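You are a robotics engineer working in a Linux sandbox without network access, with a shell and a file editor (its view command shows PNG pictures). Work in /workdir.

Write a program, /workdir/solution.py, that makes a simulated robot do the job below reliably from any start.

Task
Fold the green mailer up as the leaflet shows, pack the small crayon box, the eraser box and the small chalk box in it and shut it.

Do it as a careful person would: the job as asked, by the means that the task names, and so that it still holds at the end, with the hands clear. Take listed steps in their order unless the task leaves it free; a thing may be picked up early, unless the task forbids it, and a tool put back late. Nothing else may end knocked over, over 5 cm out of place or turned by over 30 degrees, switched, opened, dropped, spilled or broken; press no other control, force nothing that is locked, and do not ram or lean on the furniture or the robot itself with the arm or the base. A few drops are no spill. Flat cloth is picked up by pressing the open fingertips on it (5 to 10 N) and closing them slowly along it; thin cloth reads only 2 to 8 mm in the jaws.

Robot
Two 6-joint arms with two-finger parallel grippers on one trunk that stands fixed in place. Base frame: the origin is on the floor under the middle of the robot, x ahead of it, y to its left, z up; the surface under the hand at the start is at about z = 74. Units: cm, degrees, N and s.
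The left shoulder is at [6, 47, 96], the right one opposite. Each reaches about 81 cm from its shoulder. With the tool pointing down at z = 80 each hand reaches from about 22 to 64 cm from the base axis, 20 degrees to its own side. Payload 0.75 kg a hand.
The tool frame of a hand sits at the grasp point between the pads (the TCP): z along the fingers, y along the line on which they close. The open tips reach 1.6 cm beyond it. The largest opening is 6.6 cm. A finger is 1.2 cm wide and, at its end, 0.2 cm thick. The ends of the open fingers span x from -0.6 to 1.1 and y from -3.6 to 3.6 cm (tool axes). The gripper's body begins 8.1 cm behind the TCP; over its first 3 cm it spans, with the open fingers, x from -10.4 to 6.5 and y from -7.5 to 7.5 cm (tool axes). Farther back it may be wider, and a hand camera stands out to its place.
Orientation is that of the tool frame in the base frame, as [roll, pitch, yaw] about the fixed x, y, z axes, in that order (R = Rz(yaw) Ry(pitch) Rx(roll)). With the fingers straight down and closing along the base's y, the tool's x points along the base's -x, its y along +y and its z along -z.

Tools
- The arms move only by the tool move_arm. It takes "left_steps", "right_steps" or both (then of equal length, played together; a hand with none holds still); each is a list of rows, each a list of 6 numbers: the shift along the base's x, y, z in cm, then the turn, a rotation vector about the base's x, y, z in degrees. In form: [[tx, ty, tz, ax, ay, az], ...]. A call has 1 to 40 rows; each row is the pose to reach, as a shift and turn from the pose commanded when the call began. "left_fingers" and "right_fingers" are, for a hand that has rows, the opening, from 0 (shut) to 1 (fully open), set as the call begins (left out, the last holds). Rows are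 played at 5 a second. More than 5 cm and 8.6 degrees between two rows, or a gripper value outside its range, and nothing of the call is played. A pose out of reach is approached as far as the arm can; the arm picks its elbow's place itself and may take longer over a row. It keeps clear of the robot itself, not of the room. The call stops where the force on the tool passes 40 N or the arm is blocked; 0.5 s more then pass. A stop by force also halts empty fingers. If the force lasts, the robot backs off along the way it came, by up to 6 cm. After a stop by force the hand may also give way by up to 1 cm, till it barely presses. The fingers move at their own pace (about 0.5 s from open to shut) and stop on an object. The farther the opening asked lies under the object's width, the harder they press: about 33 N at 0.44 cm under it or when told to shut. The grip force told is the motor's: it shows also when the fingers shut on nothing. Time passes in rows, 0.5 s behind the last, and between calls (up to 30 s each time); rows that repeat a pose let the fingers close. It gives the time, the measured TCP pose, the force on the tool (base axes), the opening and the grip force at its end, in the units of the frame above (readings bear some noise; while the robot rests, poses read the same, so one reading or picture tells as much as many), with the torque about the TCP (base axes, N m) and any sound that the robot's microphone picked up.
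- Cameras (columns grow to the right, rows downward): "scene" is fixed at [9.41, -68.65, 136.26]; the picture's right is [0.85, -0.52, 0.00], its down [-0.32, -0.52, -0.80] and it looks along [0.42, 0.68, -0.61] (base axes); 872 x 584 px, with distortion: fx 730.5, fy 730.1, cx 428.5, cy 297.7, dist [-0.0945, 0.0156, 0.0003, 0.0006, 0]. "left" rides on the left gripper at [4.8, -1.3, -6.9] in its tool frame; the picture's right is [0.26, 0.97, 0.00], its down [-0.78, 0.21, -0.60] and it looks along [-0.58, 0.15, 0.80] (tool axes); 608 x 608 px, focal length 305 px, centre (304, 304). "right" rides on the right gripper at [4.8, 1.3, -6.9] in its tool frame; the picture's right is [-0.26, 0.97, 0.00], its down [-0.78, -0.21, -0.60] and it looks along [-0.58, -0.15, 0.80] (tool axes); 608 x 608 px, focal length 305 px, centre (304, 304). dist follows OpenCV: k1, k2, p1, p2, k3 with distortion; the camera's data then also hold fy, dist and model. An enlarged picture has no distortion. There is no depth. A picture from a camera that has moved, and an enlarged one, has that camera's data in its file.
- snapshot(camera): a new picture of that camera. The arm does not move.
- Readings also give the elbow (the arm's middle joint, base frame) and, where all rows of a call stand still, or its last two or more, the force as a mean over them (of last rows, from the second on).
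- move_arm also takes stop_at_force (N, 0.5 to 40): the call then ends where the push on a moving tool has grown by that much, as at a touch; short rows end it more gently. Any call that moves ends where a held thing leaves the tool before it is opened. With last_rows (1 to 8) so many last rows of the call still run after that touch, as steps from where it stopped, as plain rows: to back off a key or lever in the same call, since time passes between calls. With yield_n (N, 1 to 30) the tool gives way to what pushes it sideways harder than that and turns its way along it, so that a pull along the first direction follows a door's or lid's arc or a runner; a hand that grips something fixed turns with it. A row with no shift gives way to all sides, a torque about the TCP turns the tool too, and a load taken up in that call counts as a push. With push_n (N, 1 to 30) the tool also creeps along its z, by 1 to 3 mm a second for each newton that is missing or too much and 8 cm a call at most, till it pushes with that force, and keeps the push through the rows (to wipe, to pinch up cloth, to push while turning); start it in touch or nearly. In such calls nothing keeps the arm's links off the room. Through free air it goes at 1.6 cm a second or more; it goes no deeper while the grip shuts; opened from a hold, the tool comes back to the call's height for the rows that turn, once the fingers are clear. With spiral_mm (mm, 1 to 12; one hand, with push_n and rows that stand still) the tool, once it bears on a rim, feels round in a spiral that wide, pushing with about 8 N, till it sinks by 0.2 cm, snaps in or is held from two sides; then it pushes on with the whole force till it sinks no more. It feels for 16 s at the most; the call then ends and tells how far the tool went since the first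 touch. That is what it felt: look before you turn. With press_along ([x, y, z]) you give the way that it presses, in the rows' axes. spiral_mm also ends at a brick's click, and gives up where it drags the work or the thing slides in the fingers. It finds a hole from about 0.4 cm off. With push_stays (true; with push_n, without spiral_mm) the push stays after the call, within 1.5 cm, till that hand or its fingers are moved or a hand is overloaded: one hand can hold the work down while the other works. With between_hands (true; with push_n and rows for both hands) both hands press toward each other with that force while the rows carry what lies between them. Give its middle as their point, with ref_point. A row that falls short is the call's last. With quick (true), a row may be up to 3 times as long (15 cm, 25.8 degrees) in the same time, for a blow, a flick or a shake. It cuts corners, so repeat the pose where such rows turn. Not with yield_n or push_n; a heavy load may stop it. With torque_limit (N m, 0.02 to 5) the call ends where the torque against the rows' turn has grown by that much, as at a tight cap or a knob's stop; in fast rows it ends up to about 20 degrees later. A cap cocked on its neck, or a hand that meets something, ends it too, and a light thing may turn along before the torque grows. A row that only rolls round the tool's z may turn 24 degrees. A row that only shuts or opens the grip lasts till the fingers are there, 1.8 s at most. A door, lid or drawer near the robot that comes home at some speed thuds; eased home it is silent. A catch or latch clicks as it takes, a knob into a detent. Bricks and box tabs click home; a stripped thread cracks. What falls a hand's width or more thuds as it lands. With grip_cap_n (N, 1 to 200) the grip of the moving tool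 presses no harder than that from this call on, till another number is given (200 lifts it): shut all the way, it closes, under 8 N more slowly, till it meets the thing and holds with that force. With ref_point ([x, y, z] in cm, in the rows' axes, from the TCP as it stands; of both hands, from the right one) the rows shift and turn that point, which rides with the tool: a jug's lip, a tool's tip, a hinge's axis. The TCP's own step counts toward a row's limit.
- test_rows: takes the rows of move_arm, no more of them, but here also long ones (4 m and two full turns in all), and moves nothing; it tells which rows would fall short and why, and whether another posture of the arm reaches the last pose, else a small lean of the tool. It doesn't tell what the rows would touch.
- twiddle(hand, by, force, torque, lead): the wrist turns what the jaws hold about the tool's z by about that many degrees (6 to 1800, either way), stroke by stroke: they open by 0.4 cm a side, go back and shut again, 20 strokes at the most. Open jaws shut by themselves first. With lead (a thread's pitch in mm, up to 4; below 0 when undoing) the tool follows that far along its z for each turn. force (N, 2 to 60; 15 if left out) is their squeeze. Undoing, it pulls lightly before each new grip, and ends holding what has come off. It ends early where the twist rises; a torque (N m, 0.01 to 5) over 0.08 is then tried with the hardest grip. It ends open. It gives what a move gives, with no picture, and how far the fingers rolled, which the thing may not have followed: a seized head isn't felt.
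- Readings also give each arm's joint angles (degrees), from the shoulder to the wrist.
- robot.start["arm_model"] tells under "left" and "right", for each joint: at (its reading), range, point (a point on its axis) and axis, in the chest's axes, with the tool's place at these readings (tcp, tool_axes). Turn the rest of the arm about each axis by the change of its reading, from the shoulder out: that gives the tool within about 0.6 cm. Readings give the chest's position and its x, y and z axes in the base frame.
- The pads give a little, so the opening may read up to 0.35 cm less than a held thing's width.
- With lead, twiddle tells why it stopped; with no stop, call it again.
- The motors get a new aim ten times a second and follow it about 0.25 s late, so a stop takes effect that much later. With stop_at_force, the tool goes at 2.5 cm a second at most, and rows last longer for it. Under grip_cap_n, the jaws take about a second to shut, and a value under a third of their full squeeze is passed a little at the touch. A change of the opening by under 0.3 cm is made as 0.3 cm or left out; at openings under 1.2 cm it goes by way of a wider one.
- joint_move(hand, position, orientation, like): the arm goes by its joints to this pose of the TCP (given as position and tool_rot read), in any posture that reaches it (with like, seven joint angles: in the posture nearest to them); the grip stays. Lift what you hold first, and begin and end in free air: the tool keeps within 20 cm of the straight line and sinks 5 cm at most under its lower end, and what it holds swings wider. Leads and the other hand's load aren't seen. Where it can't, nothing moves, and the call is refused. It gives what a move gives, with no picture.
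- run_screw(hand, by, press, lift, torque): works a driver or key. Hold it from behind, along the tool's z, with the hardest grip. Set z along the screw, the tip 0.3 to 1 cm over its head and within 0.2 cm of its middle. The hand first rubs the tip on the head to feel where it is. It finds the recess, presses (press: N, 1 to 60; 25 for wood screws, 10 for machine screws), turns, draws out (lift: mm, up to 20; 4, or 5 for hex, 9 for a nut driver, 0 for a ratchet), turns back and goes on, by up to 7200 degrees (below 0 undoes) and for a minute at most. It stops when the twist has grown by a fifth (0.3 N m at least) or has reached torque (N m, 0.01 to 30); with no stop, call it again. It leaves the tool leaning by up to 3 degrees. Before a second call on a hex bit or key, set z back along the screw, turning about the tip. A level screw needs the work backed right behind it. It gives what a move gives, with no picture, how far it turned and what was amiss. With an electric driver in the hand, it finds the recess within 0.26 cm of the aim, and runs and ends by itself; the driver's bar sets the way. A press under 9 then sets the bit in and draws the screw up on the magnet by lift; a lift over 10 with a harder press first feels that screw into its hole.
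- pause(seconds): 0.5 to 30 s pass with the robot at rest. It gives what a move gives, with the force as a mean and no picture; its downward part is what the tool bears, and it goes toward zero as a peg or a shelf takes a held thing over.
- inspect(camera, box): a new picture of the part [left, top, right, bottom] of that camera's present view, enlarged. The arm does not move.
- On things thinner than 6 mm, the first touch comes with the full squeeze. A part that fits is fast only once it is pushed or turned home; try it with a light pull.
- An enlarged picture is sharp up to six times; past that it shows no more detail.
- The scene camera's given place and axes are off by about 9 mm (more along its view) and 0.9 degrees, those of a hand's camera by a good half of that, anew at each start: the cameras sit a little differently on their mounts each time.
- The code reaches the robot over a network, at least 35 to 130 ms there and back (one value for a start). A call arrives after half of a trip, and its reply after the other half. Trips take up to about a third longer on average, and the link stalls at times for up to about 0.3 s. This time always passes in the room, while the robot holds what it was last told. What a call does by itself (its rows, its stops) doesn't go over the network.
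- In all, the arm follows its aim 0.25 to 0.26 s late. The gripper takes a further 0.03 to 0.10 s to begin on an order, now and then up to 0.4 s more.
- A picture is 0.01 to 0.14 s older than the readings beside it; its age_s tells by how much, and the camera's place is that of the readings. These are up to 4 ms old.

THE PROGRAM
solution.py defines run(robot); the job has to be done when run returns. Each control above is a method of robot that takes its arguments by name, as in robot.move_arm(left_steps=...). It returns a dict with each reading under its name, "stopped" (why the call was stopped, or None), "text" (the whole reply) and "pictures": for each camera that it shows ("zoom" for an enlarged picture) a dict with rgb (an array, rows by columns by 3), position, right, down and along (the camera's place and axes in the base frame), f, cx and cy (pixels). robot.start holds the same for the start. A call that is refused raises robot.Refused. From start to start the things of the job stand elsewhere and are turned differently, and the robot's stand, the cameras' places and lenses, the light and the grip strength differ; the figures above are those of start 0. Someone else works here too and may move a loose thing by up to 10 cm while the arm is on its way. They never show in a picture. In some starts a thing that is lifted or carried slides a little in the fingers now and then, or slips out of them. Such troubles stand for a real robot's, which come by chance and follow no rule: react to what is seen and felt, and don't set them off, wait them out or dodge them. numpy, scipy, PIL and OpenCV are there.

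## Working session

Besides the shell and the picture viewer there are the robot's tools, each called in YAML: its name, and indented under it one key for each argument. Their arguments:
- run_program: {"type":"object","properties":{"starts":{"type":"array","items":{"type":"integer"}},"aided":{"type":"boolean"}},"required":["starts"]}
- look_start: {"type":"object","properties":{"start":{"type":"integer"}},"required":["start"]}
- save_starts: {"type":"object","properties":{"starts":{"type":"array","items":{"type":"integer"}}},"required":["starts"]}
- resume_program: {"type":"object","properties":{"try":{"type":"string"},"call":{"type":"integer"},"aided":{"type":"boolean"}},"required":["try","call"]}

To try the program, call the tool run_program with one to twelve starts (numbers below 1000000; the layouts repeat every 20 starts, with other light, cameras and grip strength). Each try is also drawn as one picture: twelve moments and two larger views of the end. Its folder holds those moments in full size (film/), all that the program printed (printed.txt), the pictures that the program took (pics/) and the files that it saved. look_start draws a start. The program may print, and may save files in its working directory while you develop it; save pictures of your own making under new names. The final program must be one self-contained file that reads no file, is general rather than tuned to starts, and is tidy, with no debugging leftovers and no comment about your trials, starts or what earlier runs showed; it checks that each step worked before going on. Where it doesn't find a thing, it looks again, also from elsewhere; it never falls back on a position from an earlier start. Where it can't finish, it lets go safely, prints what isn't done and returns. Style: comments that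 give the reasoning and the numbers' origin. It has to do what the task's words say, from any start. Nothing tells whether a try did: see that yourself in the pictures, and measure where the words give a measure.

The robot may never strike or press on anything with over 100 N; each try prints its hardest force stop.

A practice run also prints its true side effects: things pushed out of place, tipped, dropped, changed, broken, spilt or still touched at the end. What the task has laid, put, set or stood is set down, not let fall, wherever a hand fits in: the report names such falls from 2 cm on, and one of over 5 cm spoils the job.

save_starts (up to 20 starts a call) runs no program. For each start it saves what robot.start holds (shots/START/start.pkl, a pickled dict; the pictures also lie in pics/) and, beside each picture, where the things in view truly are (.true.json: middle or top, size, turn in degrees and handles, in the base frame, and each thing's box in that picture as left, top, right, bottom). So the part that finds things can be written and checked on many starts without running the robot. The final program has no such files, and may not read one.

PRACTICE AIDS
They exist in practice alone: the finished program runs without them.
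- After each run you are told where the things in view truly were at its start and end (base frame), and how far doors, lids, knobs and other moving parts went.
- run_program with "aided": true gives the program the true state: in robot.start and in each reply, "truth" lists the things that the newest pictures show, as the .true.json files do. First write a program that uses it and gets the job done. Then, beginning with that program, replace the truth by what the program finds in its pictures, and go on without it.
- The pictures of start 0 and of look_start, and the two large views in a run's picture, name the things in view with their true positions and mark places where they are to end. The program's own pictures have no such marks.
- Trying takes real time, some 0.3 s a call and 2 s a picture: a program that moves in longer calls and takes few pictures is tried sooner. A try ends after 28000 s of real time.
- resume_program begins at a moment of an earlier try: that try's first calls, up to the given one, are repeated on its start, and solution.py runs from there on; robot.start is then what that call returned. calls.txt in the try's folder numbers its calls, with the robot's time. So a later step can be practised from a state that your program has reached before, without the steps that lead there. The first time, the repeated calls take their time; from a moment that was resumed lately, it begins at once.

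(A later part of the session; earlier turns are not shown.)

```bash
cd /workdir; ls; wc -l src/*.py dev/*.py; cat solution.py; cat dev/ex.py
```

```text
dev
pics
runs
shots
solution.py
src
start0
tab.py
tab2.py
  138 src/a_geometry.py
  100 src/b_mailer.py
  227 src/c_vision.py
  132 src/d_hands.py
   84 src/e_rig.py
   67 src/f_survey.py
   48 src/g_work.py
   67 src/h_fold.py
   99 src/i_sides.py
   19 dev/cal1.py
   33 dev/cal2.py
   11 dev/col.py
   41 dev/dv.py
   44 dev/ex.py
   36 dev/fing.py
   21 dev/fing2.py
   60 dev/fit.py
   31 dev/kin.py
   23 dev/lag.py
   20 dev/lay.py
   40 dev/lib0.py
   77 dev/model.py
   16 dev/mont.py
   22 dev/rect.py
   36 dev/rect2.py
   78 dev/shape.py
   13 dev/t_find.py
   14 dev/top.py
   27 dev/top2.py
   16 dev/vw.py
 1640 total
import sys; sys.path.insert(0,'/workdir/dev')
from ex import *
def run(robot):
    rig=begin(robot,'045',235)
    rig.box=load('045',234).box
    rig.angles.update(outerL=50,topL=42,innerL=5)
    carry(rig,'right',on_table(37,-10,-90))
    R_(rig,'carried'); log(rig.box.p,rig.box.yaw)
    roll_side(rig,'left')
from dv import *
import importlib
for _f in sorted(glob.glob('/workdir/src/[g-z]_*.py')): globals().update({k:v for k,v in vars(importlib.import_module(os.path.basename(_f)[:-3])).items() if not k.startswith('__')})
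def begin(robot,run=None,n=0):
    robot=Dev(robot,n); import atexit; atexit.register(robot.save)
    if run is None:
        rig=Work(robot); Dev.obj=rig; rig.box=survey(rig); robot.save()
    else:
        rig=load(run,n); rig.robot=robot; Dev.obj=rig; rig.__class__=Work
        if not hasattr(rig,'angles'): rig.angles={}
        if not hasattr(rig,'heard'): rig.heard=''
    return rig
def truebox():
    t=tget('green mailer'); return (t['centre'],t['yaw'],t['tilt']) if t else None
def short(n): return n.replace('green mailer ','').replace('left ','L').replace('right ','R').replace(' wall','').replace(' ','_')
def rep(rig,tag,sides=('left','right')):
    s=' | '.join(f"{k[0]} {rig.box.inv()(rig.hands[k].tip.p)} e{rig.box.R.T@(rig.hands[k].tip.p-rig.hands[k].aim.p)} F{(rig.box.R.T@rig.hands[k].force).round(0)} w{rig.hands[k].opening}" for k in sides)
    a=' '.join(f"{short(t['name'])}={t['now']:.0f}" for t in Dev.truth or [] if 'now' in t and abs(t['now'])>0.7)
    log(tag,s,truebox(),a)
def zoom(rig,half=120,at=(0,0,5)):
    if not hasattr(rig,'scene'): rig.scene=rig.call('snapshot',camera='scene')['pictures']['scene']
    v=View(rig.scene); u,w=v.project(rig.box(at)); u=np.clip(u,half*1.5,872-half*1.5); w=np.clip(w,half,584-half)
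    rig.call('inspect',camera='scene',box=[int(u-half*1.5),int(w-half),int(u+half*1.5),int(w+half)])
def ang(name):
    t=tget('green mailer '+name); return t['now'] if t else None
TN={'front':'front wall','back':'back wall','lid':'lid','tuck':'tuck flap'}
for _e,_s in (('L','left'),('R','right')): TN.update({'earF'+_e:_s+' front ear','earB'+_e:_s+' back ear','outer'+_e:_s+' outer wall','top'+_e:_s+' wall top','inner'+_e:_s+' inner wall','wing'+_e:_s+' lid wing'})
def tangs(rig):
    for k,n in TN.items():
        a=ang(n)
        if a is not None: rig.angles[k]=a
def sync(rig,off=(0.3,-0.35)):
    tangs(rig); t=tget('green mailer')
    if t: rig.box=on_table(t['centre'][0]+off[0],t['centre'][1]+off[1],t['yaw'])
def R_(rig,tag,sides='r'):
    ss=[s for s in ('left','right') if s[0] in sides]
    s=' | '.join(f"{k[0]} e{(rig.box.R.T@(rig.hands[k].tip.p-rig.hands[k].aim.p)).round(1)} t{rig.hands[k].tip.gap(rig.hands[k].aim)[1]:.0f} F{(rig.box.R.T@rig.hands[k].force).round(0)} w{rig.hands[k].opening} g{Dev.last[k+'_gripper_force']:.0f}" for k in ss)
    a=' '.join(f"{k}={ang(n):.0f}" for k,n in TN.items() if ang(n) is not None and abs(ang(n))>1.4)
    t=tget('green mailer'); log(tag,s,(*t['centre'],t['yaw'],t['tilt']) if t else None,a)
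builtins.R_=R_; builtins.zoom=zoom
def G(rig,tag,paths,fingers=None,sides=None,**kw):
    ok=rig.go(paths,fingers,**kw)
    if tag: R_(rig,tag,sides or ''.join(s[0] for s in paths))
    if not ok: raise SystemExit('stopped at '+str(tag))
```

```bash
cd /workdir; cat src/a_geometry.py src/b_mailer.py src/e_rig.py
```

```text
import cv2
import numpy as np
from scipy.ndimage import map_coordinates
from scipy.optimize import least_squares

# ----------------------------------------------------------------------------------------------
# Poses (cm, degrees) and the arms' kinematics
# ----------------------------------------------------------------------------------------------

TABLE = 74.0
SIDE = {"left": 1, "right": -1}
OTHER = {"left": "right", "right": "left"}
FULL_OPENING = 6.6


def vec(*x):
    return np.array(x, float)


def unit(v):
    v = np.asarray(v, float)
    return v / (np.linalg.norm(v) + 1e-12)


def rot(v):
    return cv2.Rodrigues(np.radians(np.asarray(v, float)))[0]


def rotvec(R):
    """Rotation vector in degrees (OpenCV's own rounds small turns to nothing)."""
    v = vec(R[2, 1] - R[1, 2], R[0, 2] - R[2, 0], R[1, 0] - R[0, 1]) / 2
    s, c = np.linalg.norm(v), (np.trace(R) - 1) / 2
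    if c < -0.99:
        return np.degrees(cv2.Rodrigues(R)[0].ravel())
    return np.degrees(v * (np.arctan2(s, c) / s if s > 1e-9 else 1.0))


def rx(a):
    return rot([a, 0, 0])


def ry(a):
    return rot([0, a, 0])


def rz(a):
    return rot([0, 0, a])


def wrap(a):
    return (a + 180) % 360 - 180


def sin(a):
    return np.sin(np.radians(a))


def cos(a):
    return np.cos(np.radians(a))


class Pose:
    """A place p and axes R; `a @ b` chains poses, `a(points)` carries points over."""

    def __init__(self, p=(0, 0, 0), R=None):
        self.p = np.array(p, float)
        self.R = np.eye(3) if R is None else R

    def __matmul__(self, other):
        return Pose(self.p + self.R @ other.p, self.R @ other.R)

    def __call__(self, points):
        return np.asarray(points, float) @ self.R.T + self.p

    def inv(self):
        return Pose(-self.R.T @ self.p, self.R.T)

    def shifted(self, *d):
        return Pose(self.p + np.ravel(d), self.R)

    def toward(self, other, t):
        return Pose(self.p + t * (other.p - self.p), rot(t * rotvec(other.R @ self.R.T)) @ self.R)

    def gap(self, other):
        return np.linalg.norm(other.p - self.p), np.linalg.norm(rotvec(other.R @ self.R.T))

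    @property
    def yaw(self):
        return np.degrees(np.arctan2(self.R[1, 0], self.R[0, 0]))


def nudge(x):
    return Pose(x[:3], rot(x[3:6]))


DOWN = np.diag([-1.0, 1.0, -1.0])

# Link lengths and joint ranges are those of robot.start["arm_model"]: the upper arm goes 30 cm up
# and 6 cm ahead, the forearm is 30 cm long, the TCP lies 20 cm beyond the wrist.
UPPER_ARM = vec(6, 0, 30)
FOREARM, HAND = 30.0, 20.0
TOOL_AXES = ry(90)


def shoulder(side):
    return vec(6, 47 * SIDE[side], 96)


def forward(side, q):
    """TCP pose for the six joint angles; the left arm's yaw and roll joints are mirrored."""
    m = -SIDE[side]
    R = rz(m * q[0]) @ ry(q[1])
    p = shoulder(side) + R @ UPPER_ARM
    R = R @ ry(q[2] - 90) @ rx(m * q[3])
    p = p + R[:, 0] * FOREARM
    R = R @ ry(q[4]) @ rx(m * q[5])
    return Pose(p + R[:, 0] * HAND, R @ TOOL_AXES)


def wrist_distance(side, pose):
    return np.linalg.norm(pose.p - HAND * pose.R[:, 2] - shoulder(side))


def inverse(side, pose):
    """Joint angles for a TCP pose, elbow up and wrist bent downward; stretched if out of reach."""
    m = -SIDE[side]
    w = pose.p - HAND * pose.R[:, 2] - shoulder(side)
    a, d = np.linalg.norm(UPPER_ARM), np.linalg.norm(w)
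    crank = np.degrees(np.arctan2(UPPER_ARM[0], UPPER_ARM[2]))
    at_shoulder = np.degrees(np.arccos(np.clip((a * a + d * d - FOREARM ** 2) / (2 * a * d), -1, 1)))
    at_elbow = np.degrees(np.arccos(np.clip((a * a + FOREARM ** 2 - d * d) / (2 * a * FOREARM), -1, 1)))
    q0 = np.degrees(np.arctan2(w[1], w[0]))
    q1 = 90 - np.degrees(np.arctan2(w[2], np.hypot(w[0], w[1]))) - at_shoulder - crank
    q2 = 180 - at_elbow + crank
    W = (rz(q0) @ ry(q1 + q2 - 90)).T @ pose.R @ TOOL_AXES.T
    q3, q4, q5 = np.degrees([np.arctan2(W[1, 0], -W[2, 0]), np.arccos(np.clip(W[0, 0], -1, 1)),
                             np.arctan2(W[0, 1], W[0, 2])])
    return vec(m * q0, q1, q2, m * q3, q4, m * q5)
from a_geometry import *

# ----------------------------------------------------------------------------------------------
# The mailer: rigid panels on creases
# ----------------------------------------------------------------------------------------------
# The die cut was measured on rectified pictures of the flat blank. Mailer axes: origin in the
# middle of the bottom, x to the right, y toward the lid, z up. L and R are the sides x < 0, x > 0.

CARD = 0.28


def die_cut():
    panels = {}

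    def add(name, parent, pivot, axis, outline):
        a = np.array(outline, float)
        if np.sum(a[:, 0] * np.roll(a[:, 1], -1) - a[:, 1] * np.roll(a[:, 0], -1)) < 0:
            a = a[::-1]
        panels[name] = dict(parent=parent, pivot=vec(*pivot, 0), axis=vec(*axis, 0), outline=a)

    def both(half):
        return half + [(-x, y) for x, y in half[::-1] if x]

    add("bottom", None, (0, 0), (1, 0), both([(9.3, -5.15), (9.3, 5.15)]))
    add("front", "bottom", (0, -5.15), (-1, 0),
        both([(0, -9.78), (0.6, -9.93), (1.0, -10.35), (1.12, -10.84), (9.0, -10.84), (9.0, -5.15)]))
    add("back", "bottom", (0, 5.15), (1, 0), both([(9.0, 5.15), (9.0, 10.96)]))
    add("lid", "back", (0, 10.96), (1, 0), both([(8.26, 10.96), (8.26, 20.93)]))
    add("tuck", "lid", (0, 20.93), (1, 0),
        both([(7.78, 20.93), (7.78, 23.9), (7.62, 24.7), (7.2, 25.38), (6.48, 25.9), (5.65, 26.07)]))
    ear = [(9.0, 5.47), (13.33, 5.47), (13.73, 5.9), (13.73, 9.08), (11.27, 10.52), (9.0, 10.66)]
    wing = [(8.26, 11.24), (9.0, 11.33), (9.82, 11.67), (10.56, 12.18), (11.51, 13.11), (12.56, 14.51),
            (13.14, 15.47), (13.14, 18.5), (8.26, 20.25)]
    for end, s in (("L", -1), ("R", 1)):
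        for name, parent, outline in (
                ("earF", "front", [(x, -y) for x, y in ear]),
                ("earB", "back", ear),
                ("outer", "bottom", [(9.3, -5.15), (10, -5.27), (15.14, -5.27), (15.14, 5.27), (10, 5.27), (9.3, 5.15)]),
                ("top", "outer" + end, [(15.14, -4.85), (15.81, -4.83), (15.81, 4.83), (15.14, 4.85)]),
                ("inner", "top" + end, [(15.81, -4.83), (21.35, -4.54), (21.35, 4.54), (15.81, 4.83)]),
                ("wing", "lid", wing)):
            add(name + end, parent, (s * outline[0][0], 0), (0, -s), [(s * x, y) for x, y in outline])
    return panels


PANELS = die_cut()
NAMES = list(PANELS)


def folded(angles):
    """For each panel, the pose that takes its flat coordinates to the mailer's at these crease angles."""
    poses = {}
    for name, panel in PANELS.items():
        R = rot(panel["axis"] * angles.get(name, 0.0))
        turn = Pose(panel["pivot"] - R @ panel["pivot"], R)
        poses[name] = poses[panel["parent"]] @ turn if panel["parent"] else turn
    return poses


def within(outline, xy):
    x, y = xy[:, :1], xy[:, 1:2]
    a, b = outline, np.roll(outline, -1, 0)
    crossing = (b[:, 0] - a[:, 0]) * (y - a[:, 1]) / (b[:, 1] - a[:, 1] + 1e-12) + a[:, 0]
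    return (((a[:, 1] > y) != (b[:, 1] > y)) & (x < crossing)).sum(1) % 2 == 1


def ray_hits(poses, eye, rays):
    """How far along each ray (1 = its end) each panel is met; inf where it is missed."""
    hits = np.full((len(rays), len(NAMES)), np.inf)
    for i, name in enumerate(NAMES):
        o, d = poses[name].inv()(eye), rays @ poses[name].R
        s = -o[2] / np.where(np.abs(d[:, 2]) < 1e-9, 1e-9, d[:, 2])
        met = (s > 0) & within(PANELS[name]["outline"], o[:2] + s[:, None] * d[:, :2])
        hits[met, i] = s[met]
    return hits


def edge_samples(step):
    """Rows of (panel number, x, y, direction) along all panel edges."""
    rows = []
    for i, name in enumerate(NAMES):
        a = PANELS[name]["outline"]
        for p, q in zip(a, np.roll(a, -1, 0)):
            n = int(round(np.linalg.norm(q - p) / step))
            rows += [[i, *(p + (q - p) * (k + 0.5) / n), *unit(q - p)] for k in range(n)]
    return np.array(rows)


def carried_by():
    """[i, j] is true where crease j moves panel i."""
    table = np.zeros((len(NAMES), len(NAMES)), bool)
    for i, name in enumerate(NAMES):
        while PANELS[name]["parent"]:
            table[i, NAMES.index(name)] = True
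            name = PANELS[name]["parent"]
    return table


EDGES = edge_samples(0.4)
CARRIED = carried_by()
from d_hands import *

# ----------------------------------------------------------------------------------------------
# Moving and looking
# ----------------------------------------------------------------------------------------------


class Trouble(Exception):
    """A step did not work."""


def attitude(along, camera_side):
    """Tool axes with the fingers pointing `along` and the hand's camera toward `camera_side`."""
    z = unit(along)
    x = unit(np.asarray(camera_side, float) - z * (z @ np.asarray(camera_side, float)))
    return np.c_[x, np.cross(z, x), z]


def strides(length, step, first, last):
    """Shares of a leg done after each row. A path ends slowly, or the joints would coast on."""
    for n in range(1, 1000):
        k = np.arange(n)
        d = np.min([np.full(n, step), 1.2 + 1.2 * k if first else k + step, 0.35 + 0.7 * k[::-1] if last else k + step], 0)
        if d.sum() >= length:
            return np.cumsum(d) / d.sum()


class Rig:
    def __init__(self, robot):
        self.robot = robot
        self.hands = {side: Hand(side, robot.start) for side in SIDE}
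        self.heard = ""

    def call(self, name, **arguments):
        reply = getattr(self.robot, name)(**arguments)
        if "left_position" in reply:
            for hand in self.hands.values():
                hand.take(reply)
        self.heard += "".join(line for line in reply.get("text", "").splitlines() if line.startswith("heard"))
        return reply

    def move(self, paths, fingers=None, step=4.0, free=False, rest=0, **options):
        """Takes the hands' tips through their waypoints ({side: [poses]}, equally many) at `step` cm a
        row, then lets `rest` rows pass. `free` says that they end touching nothing. False if stopped."""
        self.robot.save()
        paths = {s: [self.hands[s].aim] + (p if isinstance(p, list) else [p]) for s, p in paths.items()}
        tips = {s: [] for s in paths}
        legs = len(next(iter(paths.values()))) - 1
        for k in range(legs):
            # A row may go 5 cm or turn 8.6 degrees.
            length = np.max([p[k].gap(p[k + 1]) * vec(1, 5 / 8.6) for p in paths.values()])
            for s, p in paths.items():
                tips[s] += [p[k].toward(p[k + 1], t) for t in strides(length, step, k == 0, k == legs - 1)]
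        tips = {s: t + t[-1:] * rest for s, t in tips.items()}
        grips = {s + "_fingers": float(np.clip(w / FULL_OPENING, 0, 1)) for s, w in (fingers or {}).items()}
        for i in range(0, len(next(iter(tips.values()))), 40):
            rows = {s + "_steps": self.hands[s].rows(t[i:i + 40]) for s, t in tips.items()}
            reply = self.call("move_arm", **rows, **grips, **options)
            if reply["stopped"] or "out of reach" in reply["text"]:
                for s in SIDE if reply["stopped"] else paths:
                    self.hands[s].halted()
                return False
        for s in paths if free is True else free or ():
            self.hands[s].learn()
        return True

    def settle(self, goals, within=0.08, **options):
        """Moves in free air, and corrects till the readings put each tip that near its goal."""
        for _ in range(4):
            if not self.move(goals, free=True, **options):
                return False
            goals = {s: p[-1] if isinstance(p, list) else p for s, p in goals.items()}
            goals = {s: p for s, p in goals.items() if self.hands[s].tip.gap(p)[0] > within}
            options = {}
            if not goals:
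                break
        return True

    def view(self, camera):
        view = View(self.call("snapshot", camera=camera)["pictures"][camera])
        if camera in self.hands:
            hand = self.hands[camera]
            view.pose = hand.camera_at(hand.joints)
        return view
```

```bash
cd /workdir; cat src/g_work.py src/h_fold.py src/i_sides.py
```

```text
from f_survey import *

# ----------------------------------------------------------------------------------------------
# Working on the mailer: all poses from here on are in the mailer's axes
# ----------------------------------------------------------------------------------------------

# Fingers straight down, named by the side that the hand's camera is on.
CAM_LEFT, CAM_FRONT, CAM_RIGHT, CAM_BACK = (rz(a) @ DOWN for a in (0, 90, 180, -90))


def finger_at(point, R, opening, outward):
    """Tip pose that puts the inner edge of one fingertip on `point`: that of the finger on the `outward` side."""
    y = R[:, 1] * np.sign(R[:, 1] @ np.asarray(outward, float))
    return Pose(np.asarray(point, float) - y * opening / 2, R)


def swung(name, angle):
    """The pose of a panel that is turned on its crease, all others lying flat."""
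    return folded({name: angle})[name]


class Work(Rig):
    def __init__(self, robot):
        super().__init__(robot)
        self.box, self.angles = None, {}

    def go(self, paths, fingers=None, **options):
        paths = {s: [self.box @ p for p in (path if isinstance(path, list) else [path])] for s, path in paths.items()}
        return self.move(paths, fingers, **options)

    def swing(self, side, start, goal):
        return [self.box.inv() @ p for p in self.hands[side].swing(self.box @ start, self.box @ goal)]

    def via(self, side, home, goal):
        """Waypoints to `goal` that do all turning at the place `home`."""
        start = Pose(home, self.at(side).R)
        return [start] + self.swing(side, start, Pose(home, goal.R)) + [goal]

    def at(self, side):
        return self.box.inv() @ self.hands[side].aim

    def look(self, cameras, creases=None, doubt=(0.6, 2.0)):
        views = [self.view(c) for c in cameras]
        fit = Fit(views, self.box, self.angles, (doubt[0], doubt[0], 0.01, 0.01, 0.01, doubt[1]), (0.1, 0.2), creases)
        log("look", fit.support, fit.expected, "moved", self.box.inv()(fit.pose.p)[:2], wrap(fit.pose.yaw - self.box.yaw), "to", fit.pose.p[:2], fit.pose.yaw,
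            {n: (round(fit.angles[n]), round(s, 1)) for n, s in fit.crease_sd.items()})
        self.box, self.angles = on_table(*fit.pose.p[:2], fit.pose.yaw), fit.angles
        return fit
from g_work import *

# ----------------------------------------------------------------------------------------------
# Ears and side walls: one hand holds the front wall, the other works at its own end
# ----------------------------------------------------------------------------------------------
# Poses are written for the right hand and mirrored for the left.

END = {"left": "L", "right": "R"}


def sided(side, pose):
    if side == "right":
        return pose
    mirror = np.diag([-1.0, 1, 1])
    return Pose(mirror @ pose.p, mirror @ pose.R @ np.diag([1.0, -1, 1]))


def backed(pose, distance):
    return pose @ Pose((0, 0, -distance))


def wall_grip(side, angle, x=3.5, lean=28):
    return sided(side, swung("front", angle) @ Pose((x, -5.15 - 2.6, 0), rx(90) @ ry(lean) @ CAM_LEFT))


def ear_push(side, wall, wall_angle, angle, yaw, lean, height):
    toward, ear = (1, "earBR") if wall == "back" else (-1, "earFR")
    point = folded({wall: wall_angle, ear: angle})[ear]((9 + 3.7, toward * (5.15 + height), -0.55))
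    return sided(side, Pose(point, rz(toward * yaw) @ ry(lean) @ CAM_RIGHT))


def side_finger(side, x, z, opening, outward, lean, yaw=0, y=-2.2):
    return sided(side, finger_at((x, y, z), rz(yaw) @ ry(lean) @ CAM_BACK, opening, (outward, 0, 0)))


def home(side):
    return (20 * -SIDE[side], -3, 11)


def hold(work, side):
    work.go({side: work.via(side, home(side), backed(wall_grip(side, 84), 7))}, {side: 3.0}, free=True)
    work.look([side], {"front": 5, "back": 5})
    work.go({side: wall_grip(side, work.angles["front"])}, step=2, free=True)
    work.go({side: work.at(side)}, {side: 0}, rest=3)
    work.go({side: wall_grip(side, 84).shifted(0, 0, -0.6)}, step=1)
    work.angles["front"] = 84


def let_go(work, side):
    grip = wall_grip(side, 85)
    work.go({side: grip}, step=1)
    work.go({side: [grip, backed(grip, 7), Pose(home(side), grip.R)]}, {side: 3.0}, step=2, free=True)


EAR_PATHS = {"back": (50, 1.3, ((-25, 15), (0, 15), (45, 10), (90, 0), (115, -6), (136, -12))),
             "front": (30, 2.3, ((-25, 10), (0, 10), (45, 5), (90, 0), (115, 0), (134, 0)))}


def fold_ears(work, side):
    for wall, (lean, height, path) in EAR_PATHS.items():
        path = [ear_push(side, wall, work.angles[wall], *k, lean, height) for k in path]
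        work.go({side: work.via(side, home(side), backed(path[0], 6)) + path[:1]}, {side: 0}, free=True)
        work.go({side: path[1:]}, step=1.5, rest=20)
        R_(work, "pushed", "lr")
        work.go({side: path[4:1:-1] + [backed(path[2], 8)]}, step=1.5, free=True)
        R_(work, "back", "lr")
        work.angles["ear" + wall[0].upper() + END[side]] = 76
from h_fold import *


def lid_grip(side, angle):
    lean = 55
    R = attitude((-sin(lean), -cos(lean), 0), (-cos(lean), sin(lean), 0))
    return sided(side, swung("back", angle) @ Pose((7.0, 5.15 + 9, 0), R))


def about(point, R):
    return Pose(point, R) @ Pose(-vec(*point))


def hold_lid(work, side):
    grip = lid_grip(side, 80)
    work.go({side: work.via(side, sided(side, Pose((21, 1, 15))).p, backed(grip, 9))}, {side: 5.5}, free=True)
    work.look([side], {"front": 5, "back": 8})
    work.go({side: grip}, step=2.5, free=True)
    work.go({side: lid_grip(side, 83)}, {side: 0}, rest=3, grip_cap_n=200)
    R_(work, "shut", side[0])
    work.go({side: lid_grip(side, 92).shifted(0, 0, -0.5)}, step=1)
    R_(work, "upright", side[0])
    work.angles["back"] = 89


def leave_lid(work, side):
    grip = lid_grip(side, 88)
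    work.go({side: [grip, backed(grip, 9)]}, {side: 4.0}, step=2, free=True)


def under_flap(side, x, z):
    return sided(side, finger_at((x, -1.5, z), ry(45) @ CAM_FRONT, 5.0, (1, 0, 0)))


def raise_side(work, side):
    holder, end = OTHER[side], END[side]
    work.go({side: work.via(side, home(side), under_flap(side, 24, 8))}, {side: 5.0}, free=True)
    work.look([side], {"front": 5, "back": 3, "lid": 3})
    level = work.at(holder)
    tilted = sided(side, about((-9.3, 0, 0), ry(-9)) @ sided(side, level.shifted(0, 0, 0.5)))
    work.go({holder: tilted, side: under_flap(side, 24.5, 2.6)}, step=1.5)
    R_(work, "tilt", "lr")
    work.go({side: under_flap(side, 19.6, 2.8)}, step=1.5)
    arc = [under_flap(side, 9.3 + 10.3 * cos(a), 10.3 * sin(a)) for a in (22, 38, 55, 72, 88)]
    over = [under_flap(side, 9.3 - 4.55 * sin(a), 5.84 + 4.55 * cos(a)) for a in (15, 30, 45, 60, 75, 92)]
    work.go({holder: level, side: arc[0]}, step=1)
    R_(work, "level", "lr")
    work.go({side: arc[1:] + over}, step=2, rest=20)
    zoom(work, 70, (-9 * SIDE[side], 1, 5))
    R_(work, "over", "lr")
    work.go({side: [over[3], under_flap(side, 9.3, 9.5), under_flap(side, 14, 8), under_flap(side, 19, 8)]}, step=2.5, free=True)
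    R_(work, "raised", side[0])
    work.angles.update({"outer" + end: 50, "top" + end: 46, "inner" + end: 5})


def astride(side, x, z, opening=6.6, lean=0, yaw=0):
    return side_finger(side, x, z, opening, -1, lean, yaw, -1.8)


def roll_side(work, side):
    def at(*place, **turn):
        return astride(side, *place, **turn)

    def on_inner(outer, lean, yaw):
        x, _, z = folded({"outerR": outer, "topR": work.angles["top" + end], "innerR": work.angles["inner" + end]})["innerR"]((19.0, 0, -0.3))
        return at(x, z, lean=lean, yaw=yaw)

    end = END[side]
    rest = work.angles["outer" + end]
    path = [on_inner(rest - 25, 10, -20), on_inner(rest, 10, -12), on_inner(rest / 2 + 48, 5, 0), on_inner(96, 5, 0)]
    work.go({side: work.via(side, home(side), path[0].shifted(-2 * SIDE[side], 0, 2))}, {side: 6.6}, free=True)
    work.go({side: path + [at(5.9, 4.9, lean=6)]}, step=1.5)
    R_(work, "5.2", side[0])
    work.go({side: [at(5.9, 4.6, 3.9, 3), at(6.1, 2.2, 3.9)]}, {side: 3.9}, step=1)
    R_(work, "3.9", side[0])
    work.go({side: at(7.3, 2.5, 2.4)}, {side: 2.4}, step=1)
    R_(work, "2.4", side[0])
    work.heard = ""
    for attempt in range(3):
        work.go({side: at(8.5, 3.6, 0.85)}, {side: 0}, step=0.4, rest=3, grip_cap_n=25)
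        R_(work, "shut", side[0])
        work.go({side: at(8.5, 0.8, 0.85)}, step=0.5, rest=2)
        R_(work, "drag", side[0])
        work.go({side: at(8.3, 2.4, 0.85)}, {side: 1.8}, step=1, rest=2, grip_cap_n=200)
        R_(work, "open", side[0])
        if "click" in work.heard:
            break
    work.go({side: [at(8.5, 7.5, 0.85), at(15, 10, 0.85, 10, -20)]}, {side: 3.0}, free=True)
    zoom(work, 70, (-9 * SIDE[side], 1, 5))
    R_(work, "out", side[0])
    work.angles.update({"outer" + end: 90, "top" + end: 82, "inner" + end: 98, "earF" + end: 90, "earB" + end: 90})


def carry(work, holder, goal):
    """The hand that holds the box slides it to the pose `goal`."""
    grip, box = work.at(holder), work.hands[holder].tip.inv() @ work.box
    work.move({holder: goal @ grip}, step=2)
    box = work.hands[holder].tip @ box
    work.box = on_table(*box.p[:2], box.yaw)
```

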